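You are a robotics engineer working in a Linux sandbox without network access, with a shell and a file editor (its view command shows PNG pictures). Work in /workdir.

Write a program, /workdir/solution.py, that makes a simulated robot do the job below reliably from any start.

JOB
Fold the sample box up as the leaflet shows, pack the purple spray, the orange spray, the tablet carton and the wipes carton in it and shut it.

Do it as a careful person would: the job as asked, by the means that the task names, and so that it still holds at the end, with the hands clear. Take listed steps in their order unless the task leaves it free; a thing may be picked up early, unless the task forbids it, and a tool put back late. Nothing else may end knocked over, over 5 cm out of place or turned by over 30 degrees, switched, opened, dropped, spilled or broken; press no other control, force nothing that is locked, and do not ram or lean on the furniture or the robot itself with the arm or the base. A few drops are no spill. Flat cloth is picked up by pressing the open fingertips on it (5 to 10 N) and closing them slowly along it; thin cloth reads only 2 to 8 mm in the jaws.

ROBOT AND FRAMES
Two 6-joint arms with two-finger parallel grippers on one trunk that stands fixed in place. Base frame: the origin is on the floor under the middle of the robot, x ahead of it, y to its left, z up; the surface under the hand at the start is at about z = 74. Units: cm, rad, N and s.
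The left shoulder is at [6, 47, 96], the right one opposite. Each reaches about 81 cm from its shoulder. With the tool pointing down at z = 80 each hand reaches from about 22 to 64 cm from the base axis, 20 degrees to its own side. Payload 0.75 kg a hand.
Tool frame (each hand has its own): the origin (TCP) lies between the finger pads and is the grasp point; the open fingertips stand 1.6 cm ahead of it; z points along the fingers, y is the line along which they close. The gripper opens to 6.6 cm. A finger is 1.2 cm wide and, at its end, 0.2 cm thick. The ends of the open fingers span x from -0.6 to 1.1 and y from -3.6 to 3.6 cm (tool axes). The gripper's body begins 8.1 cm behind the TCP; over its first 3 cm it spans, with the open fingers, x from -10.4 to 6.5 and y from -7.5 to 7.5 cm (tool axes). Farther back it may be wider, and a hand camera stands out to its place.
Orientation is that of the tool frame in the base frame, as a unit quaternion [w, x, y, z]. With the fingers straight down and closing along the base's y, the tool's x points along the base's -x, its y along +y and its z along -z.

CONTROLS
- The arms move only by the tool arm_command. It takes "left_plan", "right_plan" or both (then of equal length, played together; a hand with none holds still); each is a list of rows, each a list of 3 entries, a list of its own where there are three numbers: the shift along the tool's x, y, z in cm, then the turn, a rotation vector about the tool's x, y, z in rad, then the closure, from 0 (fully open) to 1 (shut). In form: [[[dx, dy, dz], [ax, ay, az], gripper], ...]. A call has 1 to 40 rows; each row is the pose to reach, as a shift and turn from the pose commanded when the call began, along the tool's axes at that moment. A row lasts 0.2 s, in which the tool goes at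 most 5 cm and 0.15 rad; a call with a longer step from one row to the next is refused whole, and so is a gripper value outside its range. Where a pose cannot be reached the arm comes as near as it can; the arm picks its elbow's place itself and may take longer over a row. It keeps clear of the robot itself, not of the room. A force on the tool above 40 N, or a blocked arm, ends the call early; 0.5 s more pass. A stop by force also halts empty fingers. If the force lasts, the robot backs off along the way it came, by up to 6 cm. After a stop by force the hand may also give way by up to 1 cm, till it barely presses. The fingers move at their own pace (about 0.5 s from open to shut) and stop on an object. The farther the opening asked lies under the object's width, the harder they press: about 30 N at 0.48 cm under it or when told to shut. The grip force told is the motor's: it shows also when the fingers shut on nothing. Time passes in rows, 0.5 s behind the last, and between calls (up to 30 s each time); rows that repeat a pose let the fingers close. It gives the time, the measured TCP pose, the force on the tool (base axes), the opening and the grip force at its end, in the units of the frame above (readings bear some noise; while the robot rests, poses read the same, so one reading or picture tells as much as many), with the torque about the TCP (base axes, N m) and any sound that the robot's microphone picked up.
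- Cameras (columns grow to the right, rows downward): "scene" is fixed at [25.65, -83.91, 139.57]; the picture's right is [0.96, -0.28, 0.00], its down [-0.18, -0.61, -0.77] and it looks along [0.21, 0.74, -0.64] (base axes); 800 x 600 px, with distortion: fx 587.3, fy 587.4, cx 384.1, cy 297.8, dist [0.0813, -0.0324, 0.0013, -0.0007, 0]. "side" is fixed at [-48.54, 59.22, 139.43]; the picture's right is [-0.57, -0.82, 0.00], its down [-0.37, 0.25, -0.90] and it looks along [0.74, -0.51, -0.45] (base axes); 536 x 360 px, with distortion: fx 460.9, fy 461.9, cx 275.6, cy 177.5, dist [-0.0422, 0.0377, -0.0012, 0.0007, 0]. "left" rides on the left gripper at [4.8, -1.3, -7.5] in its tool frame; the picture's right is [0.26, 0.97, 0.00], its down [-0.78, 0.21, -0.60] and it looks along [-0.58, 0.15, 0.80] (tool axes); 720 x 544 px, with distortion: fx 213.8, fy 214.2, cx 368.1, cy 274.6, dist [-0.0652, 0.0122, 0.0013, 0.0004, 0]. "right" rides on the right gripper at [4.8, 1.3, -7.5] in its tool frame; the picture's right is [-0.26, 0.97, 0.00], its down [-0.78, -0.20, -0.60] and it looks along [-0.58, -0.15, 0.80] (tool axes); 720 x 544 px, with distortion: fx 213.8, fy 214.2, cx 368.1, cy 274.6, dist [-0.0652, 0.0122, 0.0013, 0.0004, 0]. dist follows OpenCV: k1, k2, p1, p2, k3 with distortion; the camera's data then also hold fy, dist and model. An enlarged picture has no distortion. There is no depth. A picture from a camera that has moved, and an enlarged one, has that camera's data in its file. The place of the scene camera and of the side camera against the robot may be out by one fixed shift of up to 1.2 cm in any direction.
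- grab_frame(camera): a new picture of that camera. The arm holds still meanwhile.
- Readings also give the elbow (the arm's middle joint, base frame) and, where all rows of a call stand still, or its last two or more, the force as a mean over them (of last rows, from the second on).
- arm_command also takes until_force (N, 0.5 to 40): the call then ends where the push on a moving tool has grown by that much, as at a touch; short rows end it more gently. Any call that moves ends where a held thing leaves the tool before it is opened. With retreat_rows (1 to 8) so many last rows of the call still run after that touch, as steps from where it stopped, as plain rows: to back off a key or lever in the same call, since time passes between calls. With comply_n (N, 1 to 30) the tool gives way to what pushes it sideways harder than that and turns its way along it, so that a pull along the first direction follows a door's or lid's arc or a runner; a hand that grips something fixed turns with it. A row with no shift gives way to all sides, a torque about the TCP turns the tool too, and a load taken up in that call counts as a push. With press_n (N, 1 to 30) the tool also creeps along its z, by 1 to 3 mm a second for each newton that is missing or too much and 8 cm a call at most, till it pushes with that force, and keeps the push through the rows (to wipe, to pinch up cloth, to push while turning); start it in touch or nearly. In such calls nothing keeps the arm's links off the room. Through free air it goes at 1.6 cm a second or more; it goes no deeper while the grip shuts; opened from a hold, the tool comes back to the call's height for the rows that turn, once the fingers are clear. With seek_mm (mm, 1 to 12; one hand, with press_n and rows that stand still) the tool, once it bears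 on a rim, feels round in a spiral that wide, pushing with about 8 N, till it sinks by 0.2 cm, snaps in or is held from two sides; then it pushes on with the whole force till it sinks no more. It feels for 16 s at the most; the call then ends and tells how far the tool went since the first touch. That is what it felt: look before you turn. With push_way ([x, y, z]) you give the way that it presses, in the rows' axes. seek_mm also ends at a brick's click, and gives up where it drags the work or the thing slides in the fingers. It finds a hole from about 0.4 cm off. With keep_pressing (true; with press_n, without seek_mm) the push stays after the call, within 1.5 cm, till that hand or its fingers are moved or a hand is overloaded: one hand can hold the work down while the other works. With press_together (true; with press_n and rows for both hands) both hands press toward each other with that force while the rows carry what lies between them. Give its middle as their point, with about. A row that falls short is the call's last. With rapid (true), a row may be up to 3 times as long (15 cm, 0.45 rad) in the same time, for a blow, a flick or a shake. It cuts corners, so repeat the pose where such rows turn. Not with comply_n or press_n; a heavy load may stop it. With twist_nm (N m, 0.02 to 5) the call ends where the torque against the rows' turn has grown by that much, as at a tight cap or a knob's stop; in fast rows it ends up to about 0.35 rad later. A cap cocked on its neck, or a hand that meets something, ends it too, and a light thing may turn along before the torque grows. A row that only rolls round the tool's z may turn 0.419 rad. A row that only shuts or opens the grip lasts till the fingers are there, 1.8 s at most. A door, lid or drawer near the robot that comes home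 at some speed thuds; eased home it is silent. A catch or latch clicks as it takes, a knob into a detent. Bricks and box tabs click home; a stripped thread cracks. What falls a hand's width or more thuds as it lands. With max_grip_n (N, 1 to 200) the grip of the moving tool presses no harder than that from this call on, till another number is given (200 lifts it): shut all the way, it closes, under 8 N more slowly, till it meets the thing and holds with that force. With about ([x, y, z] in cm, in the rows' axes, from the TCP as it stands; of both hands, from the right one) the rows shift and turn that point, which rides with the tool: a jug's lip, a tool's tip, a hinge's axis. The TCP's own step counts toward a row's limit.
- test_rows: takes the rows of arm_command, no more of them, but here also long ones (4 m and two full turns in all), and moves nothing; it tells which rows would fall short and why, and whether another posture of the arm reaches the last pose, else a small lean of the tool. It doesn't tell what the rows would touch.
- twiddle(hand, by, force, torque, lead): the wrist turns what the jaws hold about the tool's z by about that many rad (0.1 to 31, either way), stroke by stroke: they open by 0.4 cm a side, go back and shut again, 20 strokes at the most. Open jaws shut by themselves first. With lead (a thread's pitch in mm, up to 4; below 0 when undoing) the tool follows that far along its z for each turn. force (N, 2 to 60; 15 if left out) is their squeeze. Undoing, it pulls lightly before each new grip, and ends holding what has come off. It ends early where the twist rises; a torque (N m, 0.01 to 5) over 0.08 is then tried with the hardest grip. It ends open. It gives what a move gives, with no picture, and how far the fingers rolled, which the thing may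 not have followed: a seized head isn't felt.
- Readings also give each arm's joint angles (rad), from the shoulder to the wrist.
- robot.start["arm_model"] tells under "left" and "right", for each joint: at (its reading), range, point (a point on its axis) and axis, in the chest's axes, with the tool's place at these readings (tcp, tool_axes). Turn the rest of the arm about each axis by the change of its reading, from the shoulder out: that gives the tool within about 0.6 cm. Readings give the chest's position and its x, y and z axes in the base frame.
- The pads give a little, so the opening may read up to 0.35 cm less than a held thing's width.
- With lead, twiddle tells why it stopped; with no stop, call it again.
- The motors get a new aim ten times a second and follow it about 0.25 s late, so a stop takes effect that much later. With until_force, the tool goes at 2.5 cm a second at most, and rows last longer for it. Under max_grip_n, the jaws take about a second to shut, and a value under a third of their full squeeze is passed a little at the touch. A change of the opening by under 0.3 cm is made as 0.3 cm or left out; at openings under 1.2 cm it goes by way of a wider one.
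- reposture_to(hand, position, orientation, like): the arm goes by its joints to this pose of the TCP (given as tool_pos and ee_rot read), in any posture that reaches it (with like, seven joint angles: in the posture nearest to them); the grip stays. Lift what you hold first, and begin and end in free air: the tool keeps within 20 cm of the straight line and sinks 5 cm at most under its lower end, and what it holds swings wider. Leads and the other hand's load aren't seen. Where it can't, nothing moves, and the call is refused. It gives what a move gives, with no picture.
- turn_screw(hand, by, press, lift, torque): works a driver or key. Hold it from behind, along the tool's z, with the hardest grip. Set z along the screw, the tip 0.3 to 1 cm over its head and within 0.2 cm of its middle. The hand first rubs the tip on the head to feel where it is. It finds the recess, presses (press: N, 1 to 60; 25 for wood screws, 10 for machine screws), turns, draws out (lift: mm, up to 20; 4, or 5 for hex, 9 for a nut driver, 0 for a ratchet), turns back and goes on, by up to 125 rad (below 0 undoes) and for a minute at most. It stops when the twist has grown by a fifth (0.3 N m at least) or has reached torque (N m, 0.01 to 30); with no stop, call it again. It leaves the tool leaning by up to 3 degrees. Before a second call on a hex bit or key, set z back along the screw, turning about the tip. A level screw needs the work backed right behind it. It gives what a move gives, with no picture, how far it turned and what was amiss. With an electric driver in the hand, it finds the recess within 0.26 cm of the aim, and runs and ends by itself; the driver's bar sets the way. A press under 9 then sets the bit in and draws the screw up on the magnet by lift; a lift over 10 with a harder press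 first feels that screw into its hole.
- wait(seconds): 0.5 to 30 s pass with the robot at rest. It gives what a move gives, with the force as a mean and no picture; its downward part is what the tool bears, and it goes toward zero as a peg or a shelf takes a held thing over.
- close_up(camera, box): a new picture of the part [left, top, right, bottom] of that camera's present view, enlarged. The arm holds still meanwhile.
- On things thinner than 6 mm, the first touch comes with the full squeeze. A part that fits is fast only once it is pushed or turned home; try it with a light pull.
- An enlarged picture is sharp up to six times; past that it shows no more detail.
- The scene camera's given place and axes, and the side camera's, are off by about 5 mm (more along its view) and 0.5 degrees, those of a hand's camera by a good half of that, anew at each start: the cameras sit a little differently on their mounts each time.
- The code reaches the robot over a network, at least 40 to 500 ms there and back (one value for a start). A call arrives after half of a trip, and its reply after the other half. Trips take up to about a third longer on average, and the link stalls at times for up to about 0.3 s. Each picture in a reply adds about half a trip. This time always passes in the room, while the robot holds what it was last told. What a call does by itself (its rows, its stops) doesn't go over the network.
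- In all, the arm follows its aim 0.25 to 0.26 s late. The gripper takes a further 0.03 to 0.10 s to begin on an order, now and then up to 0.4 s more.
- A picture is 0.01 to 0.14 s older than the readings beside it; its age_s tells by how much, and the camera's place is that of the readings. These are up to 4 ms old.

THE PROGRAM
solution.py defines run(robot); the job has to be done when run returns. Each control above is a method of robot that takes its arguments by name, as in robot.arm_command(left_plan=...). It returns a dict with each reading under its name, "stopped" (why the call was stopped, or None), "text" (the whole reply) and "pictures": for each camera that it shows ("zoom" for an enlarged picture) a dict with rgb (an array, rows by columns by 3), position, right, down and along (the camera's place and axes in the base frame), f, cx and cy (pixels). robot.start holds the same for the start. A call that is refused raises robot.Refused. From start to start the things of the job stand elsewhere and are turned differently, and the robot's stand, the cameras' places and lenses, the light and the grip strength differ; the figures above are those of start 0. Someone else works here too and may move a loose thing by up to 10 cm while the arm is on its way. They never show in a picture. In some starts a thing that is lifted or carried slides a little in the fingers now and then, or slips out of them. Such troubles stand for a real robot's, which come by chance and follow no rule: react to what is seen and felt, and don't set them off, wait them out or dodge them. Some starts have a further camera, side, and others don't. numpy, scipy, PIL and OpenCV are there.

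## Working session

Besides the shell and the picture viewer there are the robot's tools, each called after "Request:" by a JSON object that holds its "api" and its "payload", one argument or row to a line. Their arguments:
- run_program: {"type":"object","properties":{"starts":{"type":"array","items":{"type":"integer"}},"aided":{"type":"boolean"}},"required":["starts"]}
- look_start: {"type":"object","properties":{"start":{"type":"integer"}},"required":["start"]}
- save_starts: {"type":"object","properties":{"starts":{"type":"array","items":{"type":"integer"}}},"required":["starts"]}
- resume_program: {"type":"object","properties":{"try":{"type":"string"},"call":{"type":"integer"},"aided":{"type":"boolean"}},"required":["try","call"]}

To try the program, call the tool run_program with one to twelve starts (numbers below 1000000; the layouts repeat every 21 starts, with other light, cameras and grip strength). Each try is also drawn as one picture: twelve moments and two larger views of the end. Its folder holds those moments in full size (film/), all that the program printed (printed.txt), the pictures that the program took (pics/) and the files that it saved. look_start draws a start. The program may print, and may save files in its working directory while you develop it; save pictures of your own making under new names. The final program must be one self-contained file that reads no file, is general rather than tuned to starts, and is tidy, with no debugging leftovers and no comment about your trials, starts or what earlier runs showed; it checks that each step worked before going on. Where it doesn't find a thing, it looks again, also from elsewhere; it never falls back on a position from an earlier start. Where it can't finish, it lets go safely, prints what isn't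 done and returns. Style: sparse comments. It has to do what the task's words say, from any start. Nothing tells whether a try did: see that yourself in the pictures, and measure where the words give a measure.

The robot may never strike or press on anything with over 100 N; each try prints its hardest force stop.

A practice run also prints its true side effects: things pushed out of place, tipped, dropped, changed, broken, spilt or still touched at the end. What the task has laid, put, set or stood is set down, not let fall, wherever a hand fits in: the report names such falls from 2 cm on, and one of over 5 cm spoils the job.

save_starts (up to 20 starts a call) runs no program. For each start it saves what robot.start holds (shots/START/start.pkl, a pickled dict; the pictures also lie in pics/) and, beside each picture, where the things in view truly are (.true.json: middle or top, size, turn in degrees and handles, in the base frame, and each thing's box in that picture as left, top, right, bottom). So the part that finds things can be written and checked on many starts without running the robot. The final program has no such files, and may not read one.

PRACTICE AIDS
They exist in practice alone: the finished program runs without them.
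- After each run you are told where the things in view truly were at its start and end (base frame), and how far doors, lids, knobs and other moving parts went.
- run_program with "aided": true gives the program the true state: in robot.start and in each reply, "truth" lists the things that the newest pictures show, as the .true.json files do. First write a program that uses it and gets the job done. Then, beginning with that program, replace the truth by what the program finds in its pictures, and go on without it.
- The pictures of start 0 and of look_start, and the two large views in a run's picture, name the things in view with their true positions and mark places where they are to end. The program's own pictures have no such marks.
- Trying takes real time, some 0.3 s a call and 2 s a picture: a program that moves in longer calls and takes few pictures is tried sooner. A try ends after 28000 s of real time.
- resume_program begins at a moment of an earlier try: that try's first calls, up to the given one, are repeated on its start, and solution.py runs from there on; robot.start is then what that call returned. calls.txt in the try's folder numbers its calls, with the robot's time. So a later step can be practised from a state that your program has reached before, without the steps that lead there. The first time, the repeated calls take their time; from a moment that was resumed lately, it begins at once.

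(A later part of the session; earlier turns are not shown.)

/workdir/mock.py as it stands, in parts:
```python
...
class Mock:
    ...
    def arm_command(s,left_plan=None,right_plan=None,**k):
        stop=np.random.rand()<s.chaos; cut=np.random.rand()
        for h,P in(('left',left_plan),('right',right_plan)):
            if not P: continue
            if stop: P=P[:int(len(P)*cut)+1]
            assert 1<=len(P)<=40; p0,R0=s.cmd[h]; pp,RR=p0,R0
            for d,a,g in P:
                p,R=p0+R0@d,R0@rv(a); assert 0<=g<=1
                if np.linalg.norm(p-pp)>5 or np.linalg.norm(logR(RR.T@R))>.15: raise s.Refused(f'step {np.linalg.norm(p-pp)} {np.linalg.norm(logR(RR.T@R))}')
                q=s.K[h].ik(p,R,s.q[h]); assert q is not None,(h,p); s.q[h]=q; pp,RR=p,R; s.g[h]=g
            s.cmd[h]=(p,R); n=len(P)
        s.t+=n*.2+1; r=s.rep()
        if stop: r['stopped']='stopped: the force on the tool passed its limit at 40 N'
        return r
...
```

Request:
{"api": "run_program", "payload": {
  "starts": [81,82,84,85,86,87,88,89,90,91],
  "aided": true
}}

```text
start 81: the program ran to its end; ended at 1891 s after 1619 calls; force stops 3, the hardest at 40 N; side effects: none; picture: runs/113_start81/film.png
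truly, at the start (base frame, cm): sample box middle [45.5, -5.3, 74.1], turned -169.0 degrees; purple spray middle [29.4, 26.4, 76.1], turned -77.0 degrees; sample box inside top [45.6, -5.5, 74.3], turned -169.0 degrees; orange spray middle [30.8, 20.2, 76.1], turned -77.0 degrees; tablet carton middle [41.7, 27.5, 75.1], turned -73.0 degrees; wipes carton middle [49.8, 25.7, 75.0], turned 24.0 degrees; bottle rest middle [30.0, 23.3, 74.6], turned -77.0 degrees; sample box inner wall middle [42.5, 10.4, 74.1], turned to 0.0 degrees (shut 90.0, open 0.0); sample box wall top middle [43.0, 7.7, 74.1], turned to -0.0 degrees (shut 90.0, open 0.0); sample box right front ear middle [31.6, 2.9, 74.1], turned to -0.0 degrees (shut 90.0, open 0.0); sample box right side middle [33.7, -7.6, 74.1], turned to 0.0 degrees (shut 90.0, open 0.0); sample box front wall middle [43.5, 5.1, 74.1], turned to -0.0 degrees (shut 90.0, open 0.0); sample box left front ear middle [55.3, 7.5, 74.1], turned to -0.0 degrees (shut 90.0, open 0.0); sample box right back ear middle [35.7, -18.0, 74.1], turned to 0.0 degrees (shut 90.0, open 0.0); sample box back wall middle [47.5, -15.7, 74.1], turned to -0.0 degrees (shut 90.0, open 0.0); sample box right lid wing middle [38.7, -28.0, 74.1], turned to 0.0 degrees (shut 90.0, open 0.0)
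truly, at the end (base frame, cm): sample box middle [33.9, 3.0, 74.1], turned -169.0 degrees; purple spray middle [35.1, -2.2, 75.9], turned 101.0 degrees; orange spray middle [33.9, 0.7, 75.8], turned -74.0 degrees; tablet carton middle [29.8, 4.3, 75.4], turned 101.0 degrees; bottle rest middle [30.0, 23.9, 74.6], turned -79.0 degrees; sample box wall top middle [32.4, 10.7, 79.0], turned to 82.3 degrees (shut 90.0, open 0.0); sample box front wall middle [32.3, 11.0, 76.6], turned to 89.5 degrees (shut 90.0, open 0.0); sample box inner wall middle [32.5, 10.3, 76.7], turned to 96.7 degrees (shut 90.0, open 0.0); sample box right front ear middle [25.8, 9.4, 76.6], turned to 89.6 degrees (shut 90.0, open 0.0); sample box lid flap middle [32.5, 9.9, 76.6], turned to 87.0 degrees (shut 90.0, open 0.0); folded teal t-shirt middle [42.6, -62.0, 76.9], turned -89.0 degrees; sample box right back ear middle [28.6, -6.1, 76.6], turned to 89.5 degrees (shut 90.0, open 0.0); folded teal t-shirt middle [42.2, -61.8, 74.9], turned -91.0 degrees; sample box back wall middle [35.5, -5.1, 76.6], turned to 88.4 degrees (shut 90.0, open 0.0); sample box lid middle [34.1, 2.4, 78.8], turned to 92.9 degrees (shut 90.0, open 0.0); sample box right side middle [24.4, 1.1, 76.6], turned to 89.4 degrees (shut 90.0, open 0.0)
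truly, parts that move: sample box inner wall turns from 90 (shut) to 0 (open) degrees: 0 at the start, 0 to 110.1 on the way, 96.7 at the end; sample box wall top turns from 90 (shut) to 0 (open) degrees: -0 at the start, -0 to 97.4 on the way, 82.3 at the end; sample box right front ear turns from 90 (shut) to 0 (open) degrees: -0 at the start, -78.2 to 171.7 on the way, 89.6 at the end; sample box right side turns from 90 (shut) to 0 (open) degrees: 0 at the start, 0 to 161 on the way, 89.4 at the end; sample box front wall turns from 90 (shut) to 0 (open) degrees: -0 at the start, -0.5 to 90.6 on the way, 89.5 at the end; sample box left front ear turns from 90 (shut) to 0 (open) degrees: -0 at the start, -65.2 to 165.4 on the way, 89.6 at the end; sample box right back ear turns from 90 (shut) to 0 (open) degrees: 0 at the start, -78.1 to 172 on the way, 89.5 at the end; sample box back wall turns from 90 (shut) to 0 (open) degrees: -0 at the start, -0.4 to 90.5 on the way, 88.4 at the end
the box is folded, packed and shut

start 82: the program ran to its end; ended at 1882 s after 1716 calls; force stops 2, the hardest at 40 N; side effects: none; picture: runs/113_start82/film.png
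truly, at the start (base frame, cm): sample box middle [35.3, -6.8, 74.1], turned -149.0 degrees; purple spray middle [33.6, 24.0, 76.1], turned 180.0 degrees; sample box inside top [35.4, -6.9, 74.3], turned -149.0 degrees; orange spray middle [27.2, 24.0, 76.1], turned 180.0 degrees; tablet carton middle [59.2, 17.9, 75.1], turned 53.0 degrees; wipes carton middle [46.8, 19.6, 75.0], turned 164.0 degrees; sample box front wall middle [29.9, 2.3, 74.1], turned to -0.0 degrees (shut 90.0, open 0.0); sample box left side middle [45.7, -0.6, 74.1], turned to 0.0 degrees (shut 90.0, open 0.0); sample box wall top middle [28.5, 4.7, 74.1], turned to -0.0 degrees (shut 90.0, open 0.0); sample box back wall middle [40.7, -15.9, 74.1], turned to -0.0 degrees (shut 90.0, open 0.0); sample box right side middle [24.9, -12.9, 74.1], turned to 0.0 degrees (shut 90.0, open 0.0); sample box inner wall middle [27.1, 7.0, 74.1], turned to 0.0 degrees (shut 90.0, open 0.0); sample box left front ear middle [40.2, 8.6, 74.1], turned to -0.0 degrees (shut 90.0, open 0.0); bottle rest middle [30.4, 24.1, 74.6], turned 180.0 degrees; sample box right front ear middle [19.4, -3.7, 74.1], turned to -0.0 degrees (shut 90.0, open 0.0); sample box left back ear middle [51.0, -9.7, 74.1], turned to 0.0 degrees (shut 90.0, open 0.0)
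truly, at the end (base frame, cm): sample box middle [34.0, 2.8, 74.1], turned -169.0 degrees; purple spray middle [34.6, -2.7, 75.9], turned -78.0 degrees; orange spray middle [34.9, 0.7, 75.9], turned 101.0 degrees; bottle rest middle [29.7, 24.1, 74.6], turned -179.0 degrees; sample box wall top middle [32.5, 10.5, 79.0], turned to 82.7 degrees (shut 90.0, open 0.0); sample box front wall middle [32.5, 10.8, 76.6], turned to 89.5 degrees (shut 90.0, open 0.0); sample box inner wall middle [32.6, 10.1, 76.7], turned to 97.8 degrees (shut 90.0, open 0.0); sample box lid flap middle [32.7, 9.7, 76.7], turned to 85.7 degrees (shut 90.0, open 0.0); sample box right back ear middle [28.7, -6.3, 76.6], turned to 89.7 degrees (shut 90.0, open 0.0); folded teal t-shirt middle [42.7, -62.1, 76.9], turned -89.0 degrees; folded teal t-shirt middle [42.2, -61.9, 74.9], turned -91.0 degrees; sample box back wall middle [35.6, -5.3, 76.6], turned to 88.5 degrees (shut 90.0, open 0.0); sample box lid middle [34.2, 2.1, 78.8], turned to 92.7 degrees (shut 90.0, open 0.0); sample box right side middle [24.5, 0.9, 76.6], turned to 89.3 degrees (shut 90.0, open 0.0); sample box right lid wing middle [25.1, 0.6, 76.9], turned to 89.7 degrees (shut 90.0, open 0.0); sample box left lid wing middle [43.0, 4.2, 76.9], turned to 93.9 degrees (shut 90.0, open 0.0)
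truly, parts that move: sample box front wall turns from 90 (shut) to 0 (open) degrees: -0 at the start, -4.6 to 90.6 on the way, 89.5 at the end; sample box left side turns from 90 (shut) to 0 (open) degrees: 0 at the start, 0 to 161.7 on the way, 89.3 at the end; sample box wall top turns from 90 (shut) to 0 (open) degrees: -0 at the start, -0.4 to 97.1 on the way, 82.7 at the end; sample box back wall turns from 90 (shut) to 0 (open) degrees: -0 at the start, -0.6 to 90.5 on the way, 88.5 at the end; sample box right side turns from 90 (shut) to 0 (open) degrees: 0 at the start, 0 to 148.3 on the way, 89.3 at the end; sample box inner wall turns from 90 (shut) to 0 (open) degrees: 0 at the start, 0 to 111 on the way, 97.8 at the end; sample box left front ear turns from 90 (shut) to 0 (open) degrees: -0 at the start, -78.9 to 172 on the way, 89.6 at the end; sample box right front ear turns from 90 (shut) to 0 (open) degrees: -0 at the start, -27.4 to 165 on the way, 90.2 at the end
the box is folded, packed and shut

start 84: the program ran to its end; ended at 1528 s after 1386 calls; force stops 1, the hardest at 40 N; side effects: none; picture: runs/113_start84/film.png
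truly, at the start (base frame, cm): sample box middle [43.4, -14.5, 74.1], turned 165.0 degrees; purple spray middle [31.5, 19.7, 76.1], turned -25.0 degrees; sample box inside top [43.3, -14.6, 74.3], turned 165.0 degrees; orange spray middle [37.3, 17.0, 76.1], turned -25.0 degrees; tablet carton middle [66.2, 16.3, 75.1], turned 137.0 degrees; wipes carton middle [54.1, 18.5, 75.0], turned 91.0 degrees; bottle rest middle [34.3, 18.3, 74.6], turned -25.0 degrees; sample box right side middle [31.7, -11.3, 74.1], turned to 0.0 degrees (shut 90.0, open 0.0); sample box right back ear middle [29.0, -21.4, 74.1], turned to 0.0 degrees (shut 90.0, open 0.0); sample box right front ear middle [34.6, -0.9, 74.1], turned to -0.0 degrees (shut 90.0, open 0.0); sample box back wall middle [40.6, -24.7, 74.1], turned to -0.0 degrees (shut 90.0, open 0.0); sample box front wall middle [46.2, -4.3, 74.1], turned to -0.0 degrees (shut 90.0, open 0.0); sample box inner wall middle [47.6, 1.0, 74.1], turned to 0.0 degrees (shut 90.0, open 0.0); sample box wall top middle [46.9, -1.6, 74.1], turned to -0.0 degrees (shut 90.0, open 0.0); sample box right lid wing middle [27.2, -31.7, 74.1], turned to 0.0 degrees (shut 90.0, open 0.0); sample box lid middle [37.9, -34.4, 74.1], turned to 0.0 degrees (shut 90.0, open 0.0)
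truly, at the end (base frame, cm): sample box middle [31.6, 0.3, 74.1], turned 176.0 degrees; purple spray middle [30.9, -5.6, 75.9], turned -94.0 degrees; sample box inside top [31.6, 0.1, 74.3], turned 176.0 degrees; orange spray middle [33.6, -2.2, 75.9], turned 89.0 degrees; tablet carton middle [36.1, 2.6, 75.4], turned 177.0 degrees; wipes carton middle [28.2, 3.3, 75.3], turned 86.0 degrees; bottle rest middle [33.5, 18.6, 74.6], turned -25.0 degrees; sample box wall top middle [32.1, 8.1, 79.0], turned to 85.1 degrees (shut 90.0, open 0.0); sample box right front ear middle [25.4, 8.6, 76.6], turned to 89.6 degrees (shut 90.0, open 0.0); sample box front wall middle [32.2, 8.5, 76.6], turned to 89.5 degrees (shut 90.0, open 0.0); sample box inner wall middle [32.1, 7.8, 76.6], turned to 95.4 degrees (shut 90.0, open 0.0); sample box back wall middle [31.1, -7.9, 76.6], turned to 89.4 degrees (shut 90.0, open 0.0); sample box lid flap middle [32.1, 7.4, 76.7], turned to 86.9 degrees (shut 90.0, open 0.0); sample box right back ear middle [24.2, -7.0, 76.6], turned to 90.0 degrees (shut 90.0, open 0.0); sample box right side middle [22.0, 0.9, 76.6], turned to 89.9 degrees (shut 90.0, open 0.0); sample box right lid wing middle [22.5, 0.6, 76.9], turned to 90.7 degrees (shut 90.0, open 0.0)
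truly, parts that move: sample box right side turns from 90 (shut) to 0 (open) degrees: 0 at the start, 0 to 159.8 on the way, 89.9 at the end; sample box right back ear turns from 90 (shut) to 0 (open) degrees: 0 at the start, -74.5 to 172 on the way, 90 at the end; sample box right front ear turns from 90 (shut) to 0 (open) degrees: -0 at the start, -74.6 to 172 on the way, 89.6 at the end; sample box back wall turns from 90 (shut) to 0 (open) degrees: -0 at the start, -0.1 to 90.5 on the way, 89.4 at the end; sample box front wall turns from 90 (shut) to 0 (open) degrees: -0 at the start, -2.1 to 90.6 on the way, 89.5 at the end; sample box inner wall turns from 90 (shut) to 0 (open) degrees: 0 at the start, 0 to 109.7 on the way, 95.4 at the end; sample box wall top turns from 90 (shut) to 0 (open) degrees: -0 at the start, -0 to 97.7 on the way, 85.1 at the end; sample box right lid wing turns from 90 (shut) to 0 (open) degrees: 0 at the start, 0 to 165.3 on the way, 90.7 at the end
the box is folded, packed and shut

start 85: the program ran to its end; ended at 1829 s after 1487 calls; force stops 5, the hardest at 40 N; side effects: none; picture: runs/113_start85/film.png
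truly, at the start (base frame, cm): sample box middle [42.3, -7.9, 74.1], turned 175.0 degrees; purple spray middle [39.8, 23.9, 76.1], turned -171.0 degrees; sample box inside top [42.2, -8.1, 74.3], turned 175.0 degrees; orange spray middle [33.5, 22.9, 76.1], turned -171.0 degrees; tablet carton middle [49.4, 17.5, 75.1], turned -111.0 degrees; wipes carton middle [59.1, 27.5, 75.0], turned -99.0 degrees; sample box right side middle [30.2, -6.8, 74.1], turned to 0.0 degrees (shut 90.0, open 0.0); sample box right back ear middle [29.3, -17.3, 74.1], turned to 0.0 degrees (shut 90.0, open 0.0); sample box back wall middle [41.3, -18.5, 74.1], turned to -0.0 degrees (shut 90.0, open 0.0); sample box right front ear middle [31.2, 3.9, 74.1], turned to -0.0 degrees (shut 90.0, open 0.0); sample box front wall middle [43.2, 2.6, 74.1], turned to -0.0 degrees (shut 90.0, open 0.0); sample box wall top middle [43.5, 5.3, 74.1], turned to -0.0 degrees (shut 90.0, open 0.0); sample box right lid wing middle [29.4, -27.8, 74.1], turned to 0.0 degrees (shut 90.0, open 0.0); sample box inner wall middle [43.7, 8.0, 74.1], turned to 0.0 degrees (shut 90.0, open 0.0); sample box left side middle [54.3, -9.0, 74.1], turned to 0.0 degrees (shut 90.0, open 0.0); sample box lid middle [40.4, -28.5, 74.1], turned to 0.0 degrees (shut 90.0, open 0.0)
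truly, at the end (base frame, cm): sample box middle [33.6, 2.6, 74.1], turned -179.0 degrees; purple spray middle [35.6, -3.3, 75.9], turned -90.0 degrees; orange spray middle [35.8, 0.3, 75.8], turned 90.0 degrees; tablet carton middle [30.1, 4.5, 75.4], turned -90.0 degrees; bottle rest middle [36.4, 23.2, 74.6], turned -170.0 degrees; sample box wall top middle [33.5, 10.4, 79.0], turned to 85.8 degrees (shut 90.0, open 0.0); sample box front wall middle [33.5, 10.8, 76.6], turned to 89.4 degrees (shut 90.0, open 0.0); sample box inner wall middle [33.5, 10.1, 76.6], turned to 93.3 degrees (shut 90.0, open 0.0); sample box lid flap middle [33.6, 9.7, 76.7], turned to 88.6 degrees (shut 90.0, open 0.0); sample box right back ear middle [26.8, -5.3, 76.6], turned to 90.2 degrees (shut 90.0, open 0.0); sample box back wall middle [33.7, -5.6, 76.6], turned to 89.6 degrees (shut 90.0, open 0.0); sample box right side middle [24.0, 2.5, 76.6], turned to 89.3 degrees (shut 90.0, open 0.0); sample box right lid wing middle [24.4, 2.2, 76.9], turned to 87.8 degrees (shut 90.0, open 0.0); folded teal t-shirt middle [47.6, -62.0, 76.9], turned -89.0 degrees; sample box lid middle [33.6, 2.1, 78.8], turned to 91.6 degrees (shut 90.0, open 0.0); folded teal t-shirt middle [47.2, -61.8, 74.9], turned -91.0 degrees
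truly, parts that move: sample box right side turns from 90 (shut) to 0 (open) degrees: 0 at the start, 0 to 161.1 on the way, 89.3 at the end; sample box right back ear turns from 90 (shut) to 0 (open) degrees: 0 at the start, -78.2 to 172 on the way, 90.2 at the end; sample box back wall turns from 90 (shut) to 0 (open) degrees: -0 at the start, -0.2 to 90.5 on the way, 89.6 at the end; sample box right front ear turns from 90 (shut) to 0 (open) degrees: -0 at the start, -78.3 to 168.7 on the way, 89.6 at the end; sample box front wall turns from 90 (shut) to 0 (open) degrees: -0 at the start, -2.4 to 90.6 on the way, 89.4 at the end; sample box wall top turns from 90 (shut) to 0 (open) degrees: -0 at the start, -0 to 97.7 on the way, 85.8 at the end; sample box right lid wing turns from 90 (shut) to 0 (open) degrees: 0 at the start, 0 to 165 on the way, 87.8 at the end; sample box inner wall turns from 90 (shut) to 0 (open) degrees: 0 at the start, 0 to 110.8 on the way, 93.3 at the end
the box is folded, packed and shut

start 86: the program ran to its end; ended at 1721 s after 1538 calls; force stops 2, the hardest at 40 N; side effects: none; picture: runs/113_start86/film.png
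truly, at the start (base frame, cm): sample box middle [44.7, -5.1, 74.1], turned -178.0 degrees; purple spray middle [37.3, 22.3, 76.1], turned -3.0 degrees; sample box inside top [44.7, -5.3, 74.3], turned -178.0 degrees; orange spray middle [43.7, 21.9, 76.1], turned -3.0 degrees; tablet carton middle [63.2, 12.3, 75.1], turned 94.0 degrees; wipes carton middle [63.1, 21.2, 75.0], turned 13.0 degrees; sample box right side middle [32.7, -5.5, 74.1], turned to 0.0 degrees (shut 90.0, open 0.0); sample box right back ear middle [33.0, -16.0, 74.1], turned to 0.0 degrees (shut 90.0, open 0.0); sample box back wall middle [45.0, -15.7, 74.1], turned to -0.0 degrees (shut 90.0, open 0.0); bottle rest middle [40.5, 22.0, 74.6], turned -3.0 degrees; sample box right front ear middle [32.4, 5.3, 74.1], turned to -0.0 degrees (shut 90.0, open 0.0); sample box right lid wing middle [34.3, -26.4, 74.1], turned to 0.0 degrees (shut 90.0, open 0.0); sample box front wall middle [44.5, 5.4, 74.1], turned to -0.0 degrees (shut 90.0, open 0.0); sample box lid middle [45.3, -25.8, 74.1], turned to 0.0 degrees (shut 90.0, open 0.0); sample box wall top middle [44.4, 8.2, 74.1], turned to -0.0 degrees (shut 90.0, open 0.0); sample box inner wall middle [44.3, 10.9, 74.1], turned to 0.0 degrees (shut 90.0, open 0.0)
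truly, at the end (base frame, cm): sample box middle [35.3, 1.8, 74.1], turned 168.0 degrees; purple spray middle [34.6, -4.6, 75.8], turned 81.0 degrees; orange spray middle [34.4, -0.6, 75.9], turned -102.0 degrees; tablet carton middle [39.2, 3.8, 75.4], turned -12.0 degrees; wipes carton middle [32.1, 4.7, 75.3], turned 78.0 degrees; bottle rest middle [40.4, 21.9, 74.6], turned -3.0 degrees; sample box wall top middle [36.9, 9.5, 79.0], turned to 85.2 degrees (shut 90.0, open 0.0); sample box front wall middle [37.0, 9.8, 76.6], turned to 89.5 degrees (shut 90.0, open 0.0); sample box inner wall middle [36.8, 9.1, 76.6], turned to 95.2 degrees (shut 90.0, open 0.0); sample box lid flap middle [36.8, 8.7, 76.7], turned to 84.6 degrees (shut 90.0, open 0.0); sample box back wall middle [33.6, -6.3, 76.6], turned to 87.4 degrees (shut 90.0, open 0.0); sample box right side middle [25.8, 3.8, 76.6], turned to 89.4 degrees (shut 90.0, open 0.0); sample box right lid wing middle [26.3, 3.2, 77.0], turned to 91.4 degrees (shut 90.0, open 0.0); sample box lid middle [35.2, 1.1, 78.8], turned to 93.6 degrees (shut 90.0, open 0.0); folded teal t-shirt middle [52.6, -62.0, 76.9], turned -89.0 degrees; folded teal t-shirt middle [52.2, -61.8, 74.9], turned -91.0 degrees
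truly, parts that move: sample box right side turns from 90 (shut) to 0 (open) degrees: 0 at the start, 0 to 160.4 on the way, 89.4 at the end; sample box right back ear turns from 90 (shut) to 0 (open) degrees: 0 at the start, -75.9 to 170.6 on the way, 89.5 at the end; sample box back wall turns from 90 (shut) to 0 (open) degrees: -0 at the start, -0.2 to 90.5 on the way, 87.4 at the end; sample box right front ear turns from 90 (shut) to 0 (open) degrees: -0 at the start, -75.9 to 165.2 on the way, 89.6 at the end; sample box right lid wing turns from 90 (shut) to 0 (open) degrees: 0 at the start, 0 to 163.8 on the way, 91.4 at the end; sample box front wall turns from 90 (shut) to 0 (open) degrees: -0 at the start, -1.9 to 90.6 on the way, 89.5 at the end; sample box lid turns from 90 (shut) to 0 (open) degrees: 0 at the start, -1.2 to 93.7 on the way, 93.6 at the end; sample box wall top turns from 90 (shut) to 0 (open) degrees: -0 at the start, -0 to 97.7 on the way, 85.2 at the end
the box is folded, packed and shut

start 87: the program ran to its end; ended at 2668 s after 1809 calls; force stops 4, the hardest at 40 N; side effects: none; picture: runs/113_start87/film.png
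truly, at the start (base frame, cm): sample box middle [44.8, -18.3, 74.1], turned -178.0 degrees; purple spray middle [40.4, 10.6, 76.1], turned 85.0 degrees; sample box inside top [44.8, -18.4, 74.3], turned -178.0 degrees; orange spray middle [41.0, 17.0, 76.1], turned 85.0 degrees; tablet carton middle [56.7, 2.7, 75.1], turned 110.0 degrees; wipes carton middle [61.8, 14.6, 75.0], turned -139.0 degrees; bottle rest middle [40.8, 13.8, 74.6], turned 85.0 degrees; sample box right front ear middle [32.4, -7.9, 74.1], turned to -0.0 degrees (shut 90.0, open 0.0); sample box right side middle [32.7, -18.6, 74.1], turned to 0.0 degrees (shut 90.0, open 0.0); sample box front wall middle [44.5, -7.7, 74.1], turned to -0.0 degrees (shut 90.0, open 0.0); sample box wall top middle [44.4, -5.0, 74.1], turned to -0.0 degrees (shut 90.0, open 0.0); sample box inner wall middle [44.3, -2.3, 74.1], turned to 0.0 degrees (shut 90.0, open 0.0); sample box right back ear middle [33.0, -29.1, 74.1], turned to 0.0 degrees (shut 90.0, open 0.0); sample box back wall middle [45.1, -28.8, 74.1], turned to -0.0 degrees (shut 90.0, open 0.0); sample box left front ear middle [56.5, -7.2, 74.1], turned to -0.0 degrees (shut 90.0, open 0.0); sample box right lid wing middle [34.3, -39.5, 74.1], turned to 0.0 degrees (shut 90.0, open 0.0)
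truly, at the end (base frame, cm): sample box middle [31.2, -2.9, 74.1], turned -179.0 degrees; purple spray middle [31.8, -8.7, 75.9], turned 92.0 degrees; orange spray middle [29.1, -5.2, 75.9], turned -90.0 degrees; tablet carton middle [35.6, -0.6, 75.4], turned 179.0 degrees; wipes carton middle [27.5, -0.3, 75.3], turned -180.0 degrees; sample box right back ear middle [24.3, -10.9, 76.6], turned to 89.4 degrees (shut 90.0, open 0.0); sample box back wall middle [31.3, -11.2, 76.6], turned to 87.4 degrees (shut 90.0, open 0.0); sample box left back ear middle [38.3, -10.7, 76.6], turned to 89.4 degrees (shut 90.0, open 0.0); bottle rest middle [41.0, 13.7, 74.6], turned 85.0 degrees; sample box wall top middle [31.1, 4.9, 79.0], turned to 86.1 degrees (shut 90.0, open 0.0); sample box front wall middle [31.1, 5.2, 76.6], turned to 89.4 degrees (shut 90.0, open 0.0); sample box right front ear middle [24.4, 4.8, 76.6], turned to 89.6 degrees (shut 90.0, open 0.0); sample box lid middle [31.2, -3.6, 78.8], turned to 93.8 degrees (shut 90.0, open 0.0); sample box inner wall middle [31.1, 4.5, 76.6], turned to 93.1 degrees (shut 90.0, open 0.0); sample box lid flap middle [31.1, 4.1, 76.7], turned to 85.9 degrees (shut 90.0, open 0.0); sample box right lid wing middle [22.1, -3.5, 76.9], turned to 91.8 degrees (shut 90.0, open 0.0)
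truly, parts that move: sample box right front ear turns from 90 (shut) to 0 (open) degrees: -0 at the start, -78.1 to 170.2 on the way, 89.6 at the end; sample box right side turns from 90 (shut) to 0 (open) degrees: 0 at the start, 0 to 160.9 on the way, 89.5 at the end; sample box front wall turns from 90 (shut) to 0 (open) degrees: -0 at the start, -0 to 90.7 on the way, 89.4 at the end; sample box wall top turns from 90 (shut) to 0 (open) degrees: -0 at the start, -0 to 97.8 on the way, 86.1 at the end; sample box inner wall turns from 90 (shut) to 0 (open) degrees: 0 at the start, 0 to 109.1 on the way, 93.1 at the end; sample box right back ear turns from 90 (shut) to 0 (open) degrees: 0 at the start, -78 to 172 on the way, 89.4 at the end; sample box back wall turns from 90 (shut) to 0 (open) degrees: -0 at the start, -0.5 to 90.5 on the way, 87.4 at the end; sample box left front ear turns from 90 (shut) to 0 (open) degrees: -0 at the start, -78.9 to 172 on the way, 89.6 at the end
the box is folded, packed and shut

start 88: the program ran to its end; ended at 1742 s after 1491 calls; force stops 0; side effects: none; picture: runs/113_start88/film.png
truly, at the start (base frame, cm): sample box middle [45.1, -3.2, 74.1], turned 171.0 degrees; purple spray middle [39.0, 26.3, 76.1], turned -76.0 degrees; sample box inside top [45.0, -3.4, 74.3], turned 171.0 degrees; orange spray middle [40.5, 20.1, 76.1], turned -76.0 degrees; tablet carton middle [53.6, 25.3, 75.1], turned 130.0 degrees; wipes carton middle [66.6, 21.7, 75.0], turned -146.0 degrees; sample box right side middle [33.1, -1.4, 74.1], turned to 0.0 degrees (shut 90.0, open 0.0); sample box right back ear middle [31.6, -11.8, 74.1], turned to 0.0 degrees (shut 90.0, open 0.0); sample box right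 front ear middle [34.7, 9.2, 74.1], turned to -0.0 degrees (shut 90.0, open 0.0); sample box back wall middle [43.5, -13.6, 74.1], turned to -0.0 degrees (shut 90.0, open 0.0); sample box front wall middle [46.6, 7.3, 74.1], turned to -0.0 degrees (shut 90.0, open 0.0); bottle rest middle [39.7, 23.2, 74.6], turned -76.0 degrees; sample box wall top middle [47.0, 10.0, 74.1], turned to -0.0 degrees (shut 90.0, open 0.0); sample box inner wall middle [47.4, 12.6, 74.1], turned to 0.0 degrees (shut 90.0, open 0.0); sample box right lid wing middle [31.0, -22.2, 74.1], turned to 0.0 degrees (shut 90.0, open 0.0); sample box lid middle [42.0, -23.6, 74.1], turned to 0.0 degrees (shut 90.0, open 0.0)
truly, at the end (base frame, cm): sample box middle [37.8, 4.5, 74.1], turned 179.0 degrees; bottle rest middle [39.7, 24.1, 74.6], turned -78.0 degrees; sample box wall top middle [37.9, 12.4, 79.0], turned to 82.2 degrees (shut 90.0, open 0.0); sample box front wall middle [37.9, 12.7, 76.6], turned to 89.4 degrees (shut 90.0, open 0.0); sample box inner wall middle [37.9, 12.0, 76.7], turned to 96.8 degrees (shut 90.0, open 0.0); sample box right side middle [28.1, 4.7, 76.6], turned to 89.5 degrees (shut 90.0, open 0.0); sample box right lid wing middle [28.5, 4.2, 76.9], turned to 89.6 degrees (shut 90.0, open 0.0); sample box right back ear middle [30.7, -3.2, 76.6], turned to 90.2 degrees (shut 90.0, open 0.0); sample box lid middle [37.7, 3.8, 78.8], turned to 93.4 degrees (shut 90.0, open 0.0); sample box back wall middle [37.6, -3.7, 76.6], turned to 87.8 degrees (shut 90.0, open 0.0); folded teal t-shirt middle [52.6, -62.0, 76.9], turned -89.0 degrees; folded teal t-shirt middle [52.2, -61.8, 74.9], turned -91.0 degrees; sample box left lid wing middle [47.0, 4.0,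 76.9], turned to 88.3 degrees (shut 90.0, open 0.0); sample box left side middle [47.4, 4.4, 76.6], turned to 89.4 degrees (shut 90.0, open 0.0)
truly, parts that move: sample box right side turns from 90 (shut) to 0 (open) degrees: 0 at the start, 0 to 161.5 on the way, 89.5 at the end; sample box right back ear turns from 90 (shut) to 0 (open) degrees: 0 at the start, -78.9 to 172 on the way, 90.2 at the end; sample box right front ear turns from 90 (shut) to 0 (open) degrees: -0 at the start, -78.9 to 165.2 on the way, 89.6 at the end; sample box back wall turns from 90 (shut) to 0 (open) degrees: -0 at the start, -0.3 to 90.6 on the way, 87.8 at the end; sample box front wall turns from 90 (shut) to 0 (open) degrees: -0 at the start, -1.5 to 90.6 on the way, 89.4 at the end; sample box wall top turns from 90 (shut) to 0 (open) degrees: -0 at the start, -0 to 97.8 on the way, 82.2 at the end; sample box inner wall turns from 90 (shut) to 0 (open) degrees: 0 at the start, 0 to 111.5 on the way, 96.8 at the end; sample box right lid wing turns from 90 (shut) to 0 (open) degrees: 0 at the start, 0 to 164.5 on the way, 89.6 at the end
the box is folded, packed and shut

start 89: the program ran to its end; ended at 1683 s after 1530 calls; force stops 0; side effects: none; picture: runs/113_start89/film.png
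truly, at the start (base frame, cm): sample box middle [46.2, -2.8, 74.1], turned -158.0 degrees; purple spray middle [41.0, 25.5, 76.1], turned -8.0 degrees; sample box inside top [46.3, -3.0, 74.3], turned -158.0 degrees; orange spray middle [47.3, 24.6, 76.1], turned -8.0 degrees; tablet carton middle [70.6, 25.1, 75.1], turned -24.0 degrees; wipes carton middle [60.8, 16.8, 75.0], turned -103.0 degrees; sample box right side middle [35.0, -7.4, 74.1], turned to 0.0 degrees (shut 90.0, open 0.0); sample box right front ear middle [31.0, 2.5, 74.1], turned to -0.0 degrees (shut 90.0, open 0.0); sample box right back ear middle [39.1, -17.1, 74.1], turned to 0.0 degrees (shut 90.0, open 0.0); sample box front wall middle [42.2, 6.9, 74.1], turned to -0.0 degrees (shut 90.0, open 0.0); sample box wall top middle [41.2, 9.5, 74.1], turned to -0.0 degrees (shut 90.0, open 0.0); sample box back wall middle [50.2, -12.6, 74.1], turned to -0.0 degrees (shut 90.0, open 0.0); sample box inner wall middle [40.1, 12.0, 74.1], turned to 0.0 degrees (shut 90.0, open 0.0); sample box right lid wing middle [43.9, -26.4, 74.1], turned to 0.0 degrees (shut 90.0, open 0.0); bottle rest middle [44.1, 25.0, 74.6], turned -8.0 degrees; sample box left side middle [57.4, 1.7, 74.1], turned to 0.0 degrees (shut 90.0, open 0.0)
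truly, at the end (base frame, cm): sample box middle [36.5, 2.8, 74.1], turned 167.0 degrees; bottle rest middle [44.1, 24.9, 74.6], turned -8.0 degrees; sample box right front ear middle [31.7, 12.0, 76.6], turned to 89.6 degrees (shut 90.0, open 0.0); sample box wall top middle [38.2, 10.5, 79.0], turned to 79.7 degrees (shut 90.0, open 0.0); sample box front wall middle [38.3, 10.8, 76.6], turned to 89.5 degrees (shut 90.0, open 0.0); sample box inner wall middle [38.2, 10.1, 76.7], turned to 99.3 degrees (shut 90.0, open 0.0); sample box lid flap middle [38.1, 9.7, 76.7], turned to 87.1 degrees (shut 90.0, open 0.0); sample box right side middle [27.1, 5.0, 76.6], turned to 89.3 degrees (shut 90.0, open 0.0); sample box right lid wing middle [27.4, 4.5, 76.9], turned to 87.7 degrees (shut 90.0, open 0.0); sample box back wall middle [34.7, -5.2, 76.6], turned to 88.4 degrees (shut 90.0, open 0.0); sample box left front ear middle [44.8, 9.0, 76.6], turned to 89.6 degrees (shut 90.0, open 0.0); sample box left back ear middle [41.6, -6.4, 76.6], turned to 89.5 degrees (shut 90.0, open 0.0); sample box lid middle [36.4, 2.2, 78.8], turned to 92.8 degrees (shut 90.0, open 0.0); folded teal t-shirt middle [52.6, -62.0, 76.9], turned -89.0 degrees; folded teal t-shirt middle [52.2, -61.8, 74.9], turned -91.0 degrees
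truly, parts that move: sample box right side turns from 90 (shut) to 0 (open) degrees: 0 at the start, 0 to 161.8 on the way, 89.3 at the end; sample box right front ear turns from 90 (shut) to 0 (open) degrees: -0 at the start, -78.9 to 165.7 on the way, 89.6 at the end; sample box right back ear turns from 90 (shut) to 0 (open) degrees: 0 at the start, -78.9 to 167.7 on the way, 89.5 at the end; sample box front wall turns from 90 (shut) to 0 (open) degrees: -0 at the start, -0.1 to 90.6 on the way, 89.5 at the end; sample box wall top turns from 90 (shut) to 0 (open) degrees: -0 at the start, -0.1 to 97.2 on the way, 79.7 at the end; sample box back wall turns from 90 (shut) to 0 (open) degrees: -0 at the start, -0.2 to 90.5 on the way, 88.4 at the end; sample box inner wall turns from 90 (shut) to 0 (open) degrees: 0 at the start, -0.1 to 110.3 on the way, 99.3 at the end; sample box right lid wing turns from 90 (shut) to 0 (open) degrees: 0 at the start, 0 to 159.7 on the way, 87.7 at the end
the box is folded, packed and shut

start 90: the program ran to its end; ended at 2190 s after 1775 calls; force stops 2, the hardest at 40 N; side effects: none; picture: runs/113_start90/film.png
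truly, at the start (base frame, cm): sample box middle [47.9, -7.4, 74.1], turned -165.0 degrees; purple spray middle [39.1, 17.7, 76.1], turned 92.0 degrees; sample box inside top [47.9, -7.5, 74.3], turned -165.0 degrees; orange spray middle [38.9, 24.1, 76.1], turned 92.0 degrees; tablet carton middle [71.8, 23.4, 75.1], turned 26.0 degrees; wipes carton middle [59.0, 24.8, 75.0], turned 72.0 degrees; bottle rest middle [39.1, 20.9, 74.6], turned 92.0 degrees; sample box right front ear middle [33.4, -0.2, 74.1], turned to -0.0 degrees (shut 90.0, open 0.0); sample box right side middle [36.3, -10.5, 74.1], turned to 0.0 degrees (shut 90.0, open 0.0); sample box front wall middle [45.1, 2.8, 74.1], turned to -0.0 degrees (shut 90.0, open 0.0); sample box right back ear middle [39.1, -20.7, 74.1], turned to 0.0 degrees (shut 90.0, open 0.0); sample box wall top middle [44.4, 5.5, 74.1], turned to -0.0 degrees (shut 90.0, open 0.0); sample box inner wall middle [43.7, 8.1, 74.1], turned to 0.0 degrees (shut 90.0, open 0.0); sample box back wall middle [50.7, -17.6, 74.1], turned to -0.0 degrees (shut 90.0, open 0.0); sample box right lid wing middle [42.8, -30.5, 74.1], turned to 0.0 degrees (shut 90.0, open 0.0); sample box left front ear middle [56.7, 6.2, 74.1], turned to -0.0 degrees (shut 90.0, open 0.0)
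truly, at the end (base frame, cm): sample box middle [36.4, 3.9, 74.1], turned 179.0 degrees; bottle rest middle [39.2, 21.0, 74.6], turned 92.0 degrees; sample box right front ear middle [29.7, 11.8, 76.6], turned to 89.6 degrees (shut 90.0, open 0.0); sample box wall top middle [36.4, 11.7, 79.0], turned to 83.8 degrees (shut 90.0, open 0.0); sample box front wall middle [36.4, 12.1, 76.6], turned to 89.4 degrees (shut 90.0, open 0.0); sample box inner wall middle [36.4, 11.3, 76.7], turned to 95.3 degrees (shut 90.0, open 0.0); sample box lid flap middle [36.4, 11.0, 76.7], turned to 87.7 degrees (shut 90.0, open 0.0); sample box left front ear middle [43.2, 11.6, 76.6], turned to 89.6 degrees (shut 90.0, open 0.0); sample box right side middle [26.7, 4.0, 76.6], turned to 89.3 degrees (shut 90.0, open 0.0); sample box right lid wing middle [27.1, 3.7, 76.9], turned to 88.7 degrees (shut 90.0, open 0.0); sample box right back ear middle [29.3, -3.9, 76.6], turned to 89.5 degrees (shut 90.0, open 0.0); sample box lid middle [36.4, 3.3, 78.8], turned to 92.3 degrees (shut 90.0, open 0.0); sample box back wall middle [36.3, -4.3, 76.6], turned to 88.9 degrees (shut 90.0, open 0.0); sample box left back ear middle [43.3, -4.0, 76.6], turned to 90.6 degrees (shut 90.0, open 0.0); folded teal t-shirt middle [52.7, -62.0, 76.9], turned -89.0 degrees; folded teal t-shirt middle [52.2, -61.8, 74.9], turned -91.0 degrees
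truly, parts that move: sample box right front ear turns from 90 (shut) to 0 (open) degrees: -0 at the start, -76.9 to 165.5 on the way, 89.6 at the end; sample box right side turns from 90 (shut) to 0 (open) degrees: 0 at the start, 0 to 160.8 on the way, 89.3 at the end; sample box front wall turns from 90 (shut) to 0 (open) degrees: -0 at the start, -0.1 to 90.6 on the way, 89.4 at the end; sample box right back ear turns from 90 (shut) to 0 (open) degrees: 0 at the start, -76.9 to 169.6 on the way, 89.5 at the end; sample box wall top turns from 90 (shut) to 0 (open) degrees: -0 at the start, -0 to 97.5 on the way, 83.8 at the end; sample box inner wall turns from 90 (shut) to 0 (open) degrees: 0 at the start, 0 to 111.1 on the way, 95.3 at the end; sample box back wall turns from 90 (shut) to 0 (open) degrees: -0 at the start, -0.2 to 90.5 on the way, 88.9 at the end; sample box right lid wing turns from 90 (shut) to 0 (open) degrees: 0 at the start, 0 to 162.6 on the way, 88.7 at the end
the box is folded, packed and shut

start 91: the program ran to its end; ended at 1640 s after 1471 calls; force stops 1, the hardest at 40 N; side effects: none; picture: runs/113_start91/film.png
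truly, at the start (base frame, cm): sample box middle [42.3, -9.8, 74.1], turned -173.0 degrees; purple spray middle [33.7, 25.0, 76.1], turned -65.0 degrees; sample box inside top [42.3, -10.0, 74.3], turned -173.0 degrees; orange spray middle [36.3, 19.2, 76.1], turned -65.0 degrees; tablet carton middle [48.7, 27.0, 75.1], turned -71.0 degrees; wipes carton middle [53.9, 17.4, 75.0], turned -116.0 degrees; sample box right front ear middle [29.1, -0.5, 74.1], turned to -0.0 degrees (shut 90.0, open 0.0); sample box front wall middle [41.1, 0.7, 74.1], turned to -0.0 degrees (shut 90.0, open 0.0); sample box wall top middle [40.8, 3.4, 74.1], turned to -0.0 degrees (shut 90.0, open 0.0); sample box inner wall middle [40.5, 6.1, 74.1], turned to 0.0 degrees (shut 90.0, open 0.0); sample box right side middle [30.3, -11.2, 74.1], turned to 0.0 degrees (shut 90.0, open 0.0); bottle rest middle [34.9, 22.1, 74.6], turned -65.0 degrees; sample box left front ear middle [53.0, 2.3, 74.1], turned to -0.0 degrees (shut 90.0, open 0.0); sample box right back ear middle [31.6, -21.6, 74.1], turned to 0.0 degrees (shut 90.0, open 0.0); sample box back wall middle [43.5, -20.3, 74.1], turned to -0.0 degrees (shut 90.0, open 0.0); sample box left side middle [54.3, -8.4, 74.1], turned to 0.0 degrees (shut 90.0, open 0.0)
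truly, at the end (base frame, cm): sample box middle [32.1, 1.5, 74.1], turned -168.0 degrees; bottle rest middle [34.7, 22.6, 74.6], turned -66.0 degrees; sample box wall top middle [30.5, 9.2, 79.0], turned to 84.3 degrees (shut 90.0, open 0.0); sample box front wall middle [30.5, 9.5, 76.6], turned to 89.4 degrees (shut 90.0, open 0.0); sample box inner wall middle [30.6, 8.8, 76.7], turned to 94.9 degrees (shut 90.0, open 0.0); sample box right back ear middle [26.9, -7.6, 76.6], turned to 89.4 degrees (shut 90.0, open 0.0); sample box back wall middle [33.8, -6.6, 76.6], turned to 87.5 degrees (shut 90.0, open 0.0); folded teal t-shirt middle [47.6, -62.0, 76.9], turned -89.0 degrees; folded teal t-shirt middle [47.2, -61.8, 74.9], turned -91.0 degrees; sample box lid middle [32.3, 0.8, 78.7], turned to 94.0 degrees (shut 90.0, open 0.0); sample box left back ear middle [40.5, -4.8, 76.6], turned to 89.5 degrees (shut 90.0, open 0.0); sample box right lid wing middle [23.2, -0.8, 76.9], turned to 88.4 degrees (shut 90.0, open 0.0); sample box right side middle [22.7, -0.5, 76.6], turned to 89.5 degrees (shut 90.0, open 0.0); sample box left side middle [41.6, 3.5, 76.6], turned to 89.5 degrees (shut 90.0, open 0.0); sample box left lid wing middle [41.2, 2.9, 76.9], turned to 91.1 degrees (shut 90.0, open 0.0)
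truly, parts that move: sample box right front ear turns from 90 (shut) to 0 (open) degrees: -0 at the start, -78.9 to 172 on the way, 89.6 at the end; sample box front wall turns from 90 (shut) to 0 (open) degrees: -0 at the start, -2.5 to 90.6 on the way, 89.4 at the end; sample box wall top turns from 90 (shut) to 0 (open) degrees: -0 at the start, -0 to 97.4 on the way, 84.3 at the end; sample box inner wall turns from 90 (shut) to 0 (open) degrees: 0 at the start, 0 to 109.3 on the way, 94.9 at the end; sample box right side turns from 90 (shut) to 0 (open) degrees: 0 at the start, 0 to 161.3 on the way, 89.5 at the end; sample box left front ear turns from 90 (shut) to 0 (open) degrees: -0 at the start, -36.5 to 161.6 on the way, 89.6 at the end; sample box right back ear turns from 90 (shut) to 0 (open) degrees: 0 at the start, -78.9 to 172 on the way, 89.4 at the end; sample box back wall turns from 90 (shut) to 0 (open) degrees: -0 at the start, -0.3 to 90.5 on the way, 87.5 at the end
the box is folded, packed and shut
```

```bash
cd /workdir; cp solution.py tmp/sol_113.py
grep -E '!!|BAD|LOST|CRASH' runs/113_*/log.txt | grep -v 'the box is folded' | sed 's/runs.113_start//; s/log.txt://; s/the force on the tool passed its limit at/F/' | cut -c1-150
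```

```text
81/ 302  348 !! stopped in row 19 (right hand): F 40 N, of 22
81/ 458  521 !! stopped in row 13 (right hand): F 40 N, of 16
81/ 484  553 !! stopped in row 25 (right hand): F 40 N, of 25
82/ 341  377 !! stopped in row 8 (right hand): F 40 N, of 12
82/ 940 1027 !! a move would fall short: left hand would fall short: row 9 (row 9: the arm would meet the robot's body; short by 0.4 cm and 0.0 rad; a
82/1132 1235 !! stopped in row 15 (right hand): F 40 N, of 21
84/ 276  310 !! stopped in row 22 (right hand): F 40 N, of 22
85/ 246  308 !! stopped in row 19 (right hand): F 40 N, of 24
85/ 336  417 !! stopped in row 18 (right hand): F 40 N, of 21
85/ 362  445 !! stopped in row 16 (right hand): F 40 N, of 21
85/ 388  474 !! stopped in row 20 (right hand): F 40 N, of 21
86/ 430  454 !! stopped in row 16 (right hand): F 40 N, of 21
86/ 480  508 !! stopped in row 23 (right hand): F 40 N, of 24
87/ 399  618 !! stopped in row 14 (right hand): F 40 N, of 21
87/ 526  790 !! stopped in row 20 (right hand): F 40 N, of 24
87/ 837 1255 !! stopped in row 15 (left hand): F 40 N, of 17
87/ 874 1303 !! stopped in row 15 (left hand): F 40 N, of 17
87/ 994 1478 !! no hand can get there
87/1050 1552 !! no hand can get there
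87/1660 2453 !! the tablet carton is not between the fingers
88/1313 1546 !! the tablet carton is not between the fingers
88/1378 1613 !! the wipes carton is not between the fingers
89/ 364  408 !! a move would fall short: right hand would fall short: row 1, 2, 3, 4 (row 1: the arm would meet the robot's body; short by 0.3 cm and 
90/ 440  548 !! stopped in row 15 (right hand): F 40 N, of 23
90/ 668  830 !! stopped in row 25 (right hand): F 40 N, of 25
91/ 456  506 !! stopped in row 15 (right hand): F 40 N, of 18
91/1377 1538 !! stopped in row 3 (left hand): the held thing left the tool, of 3
```

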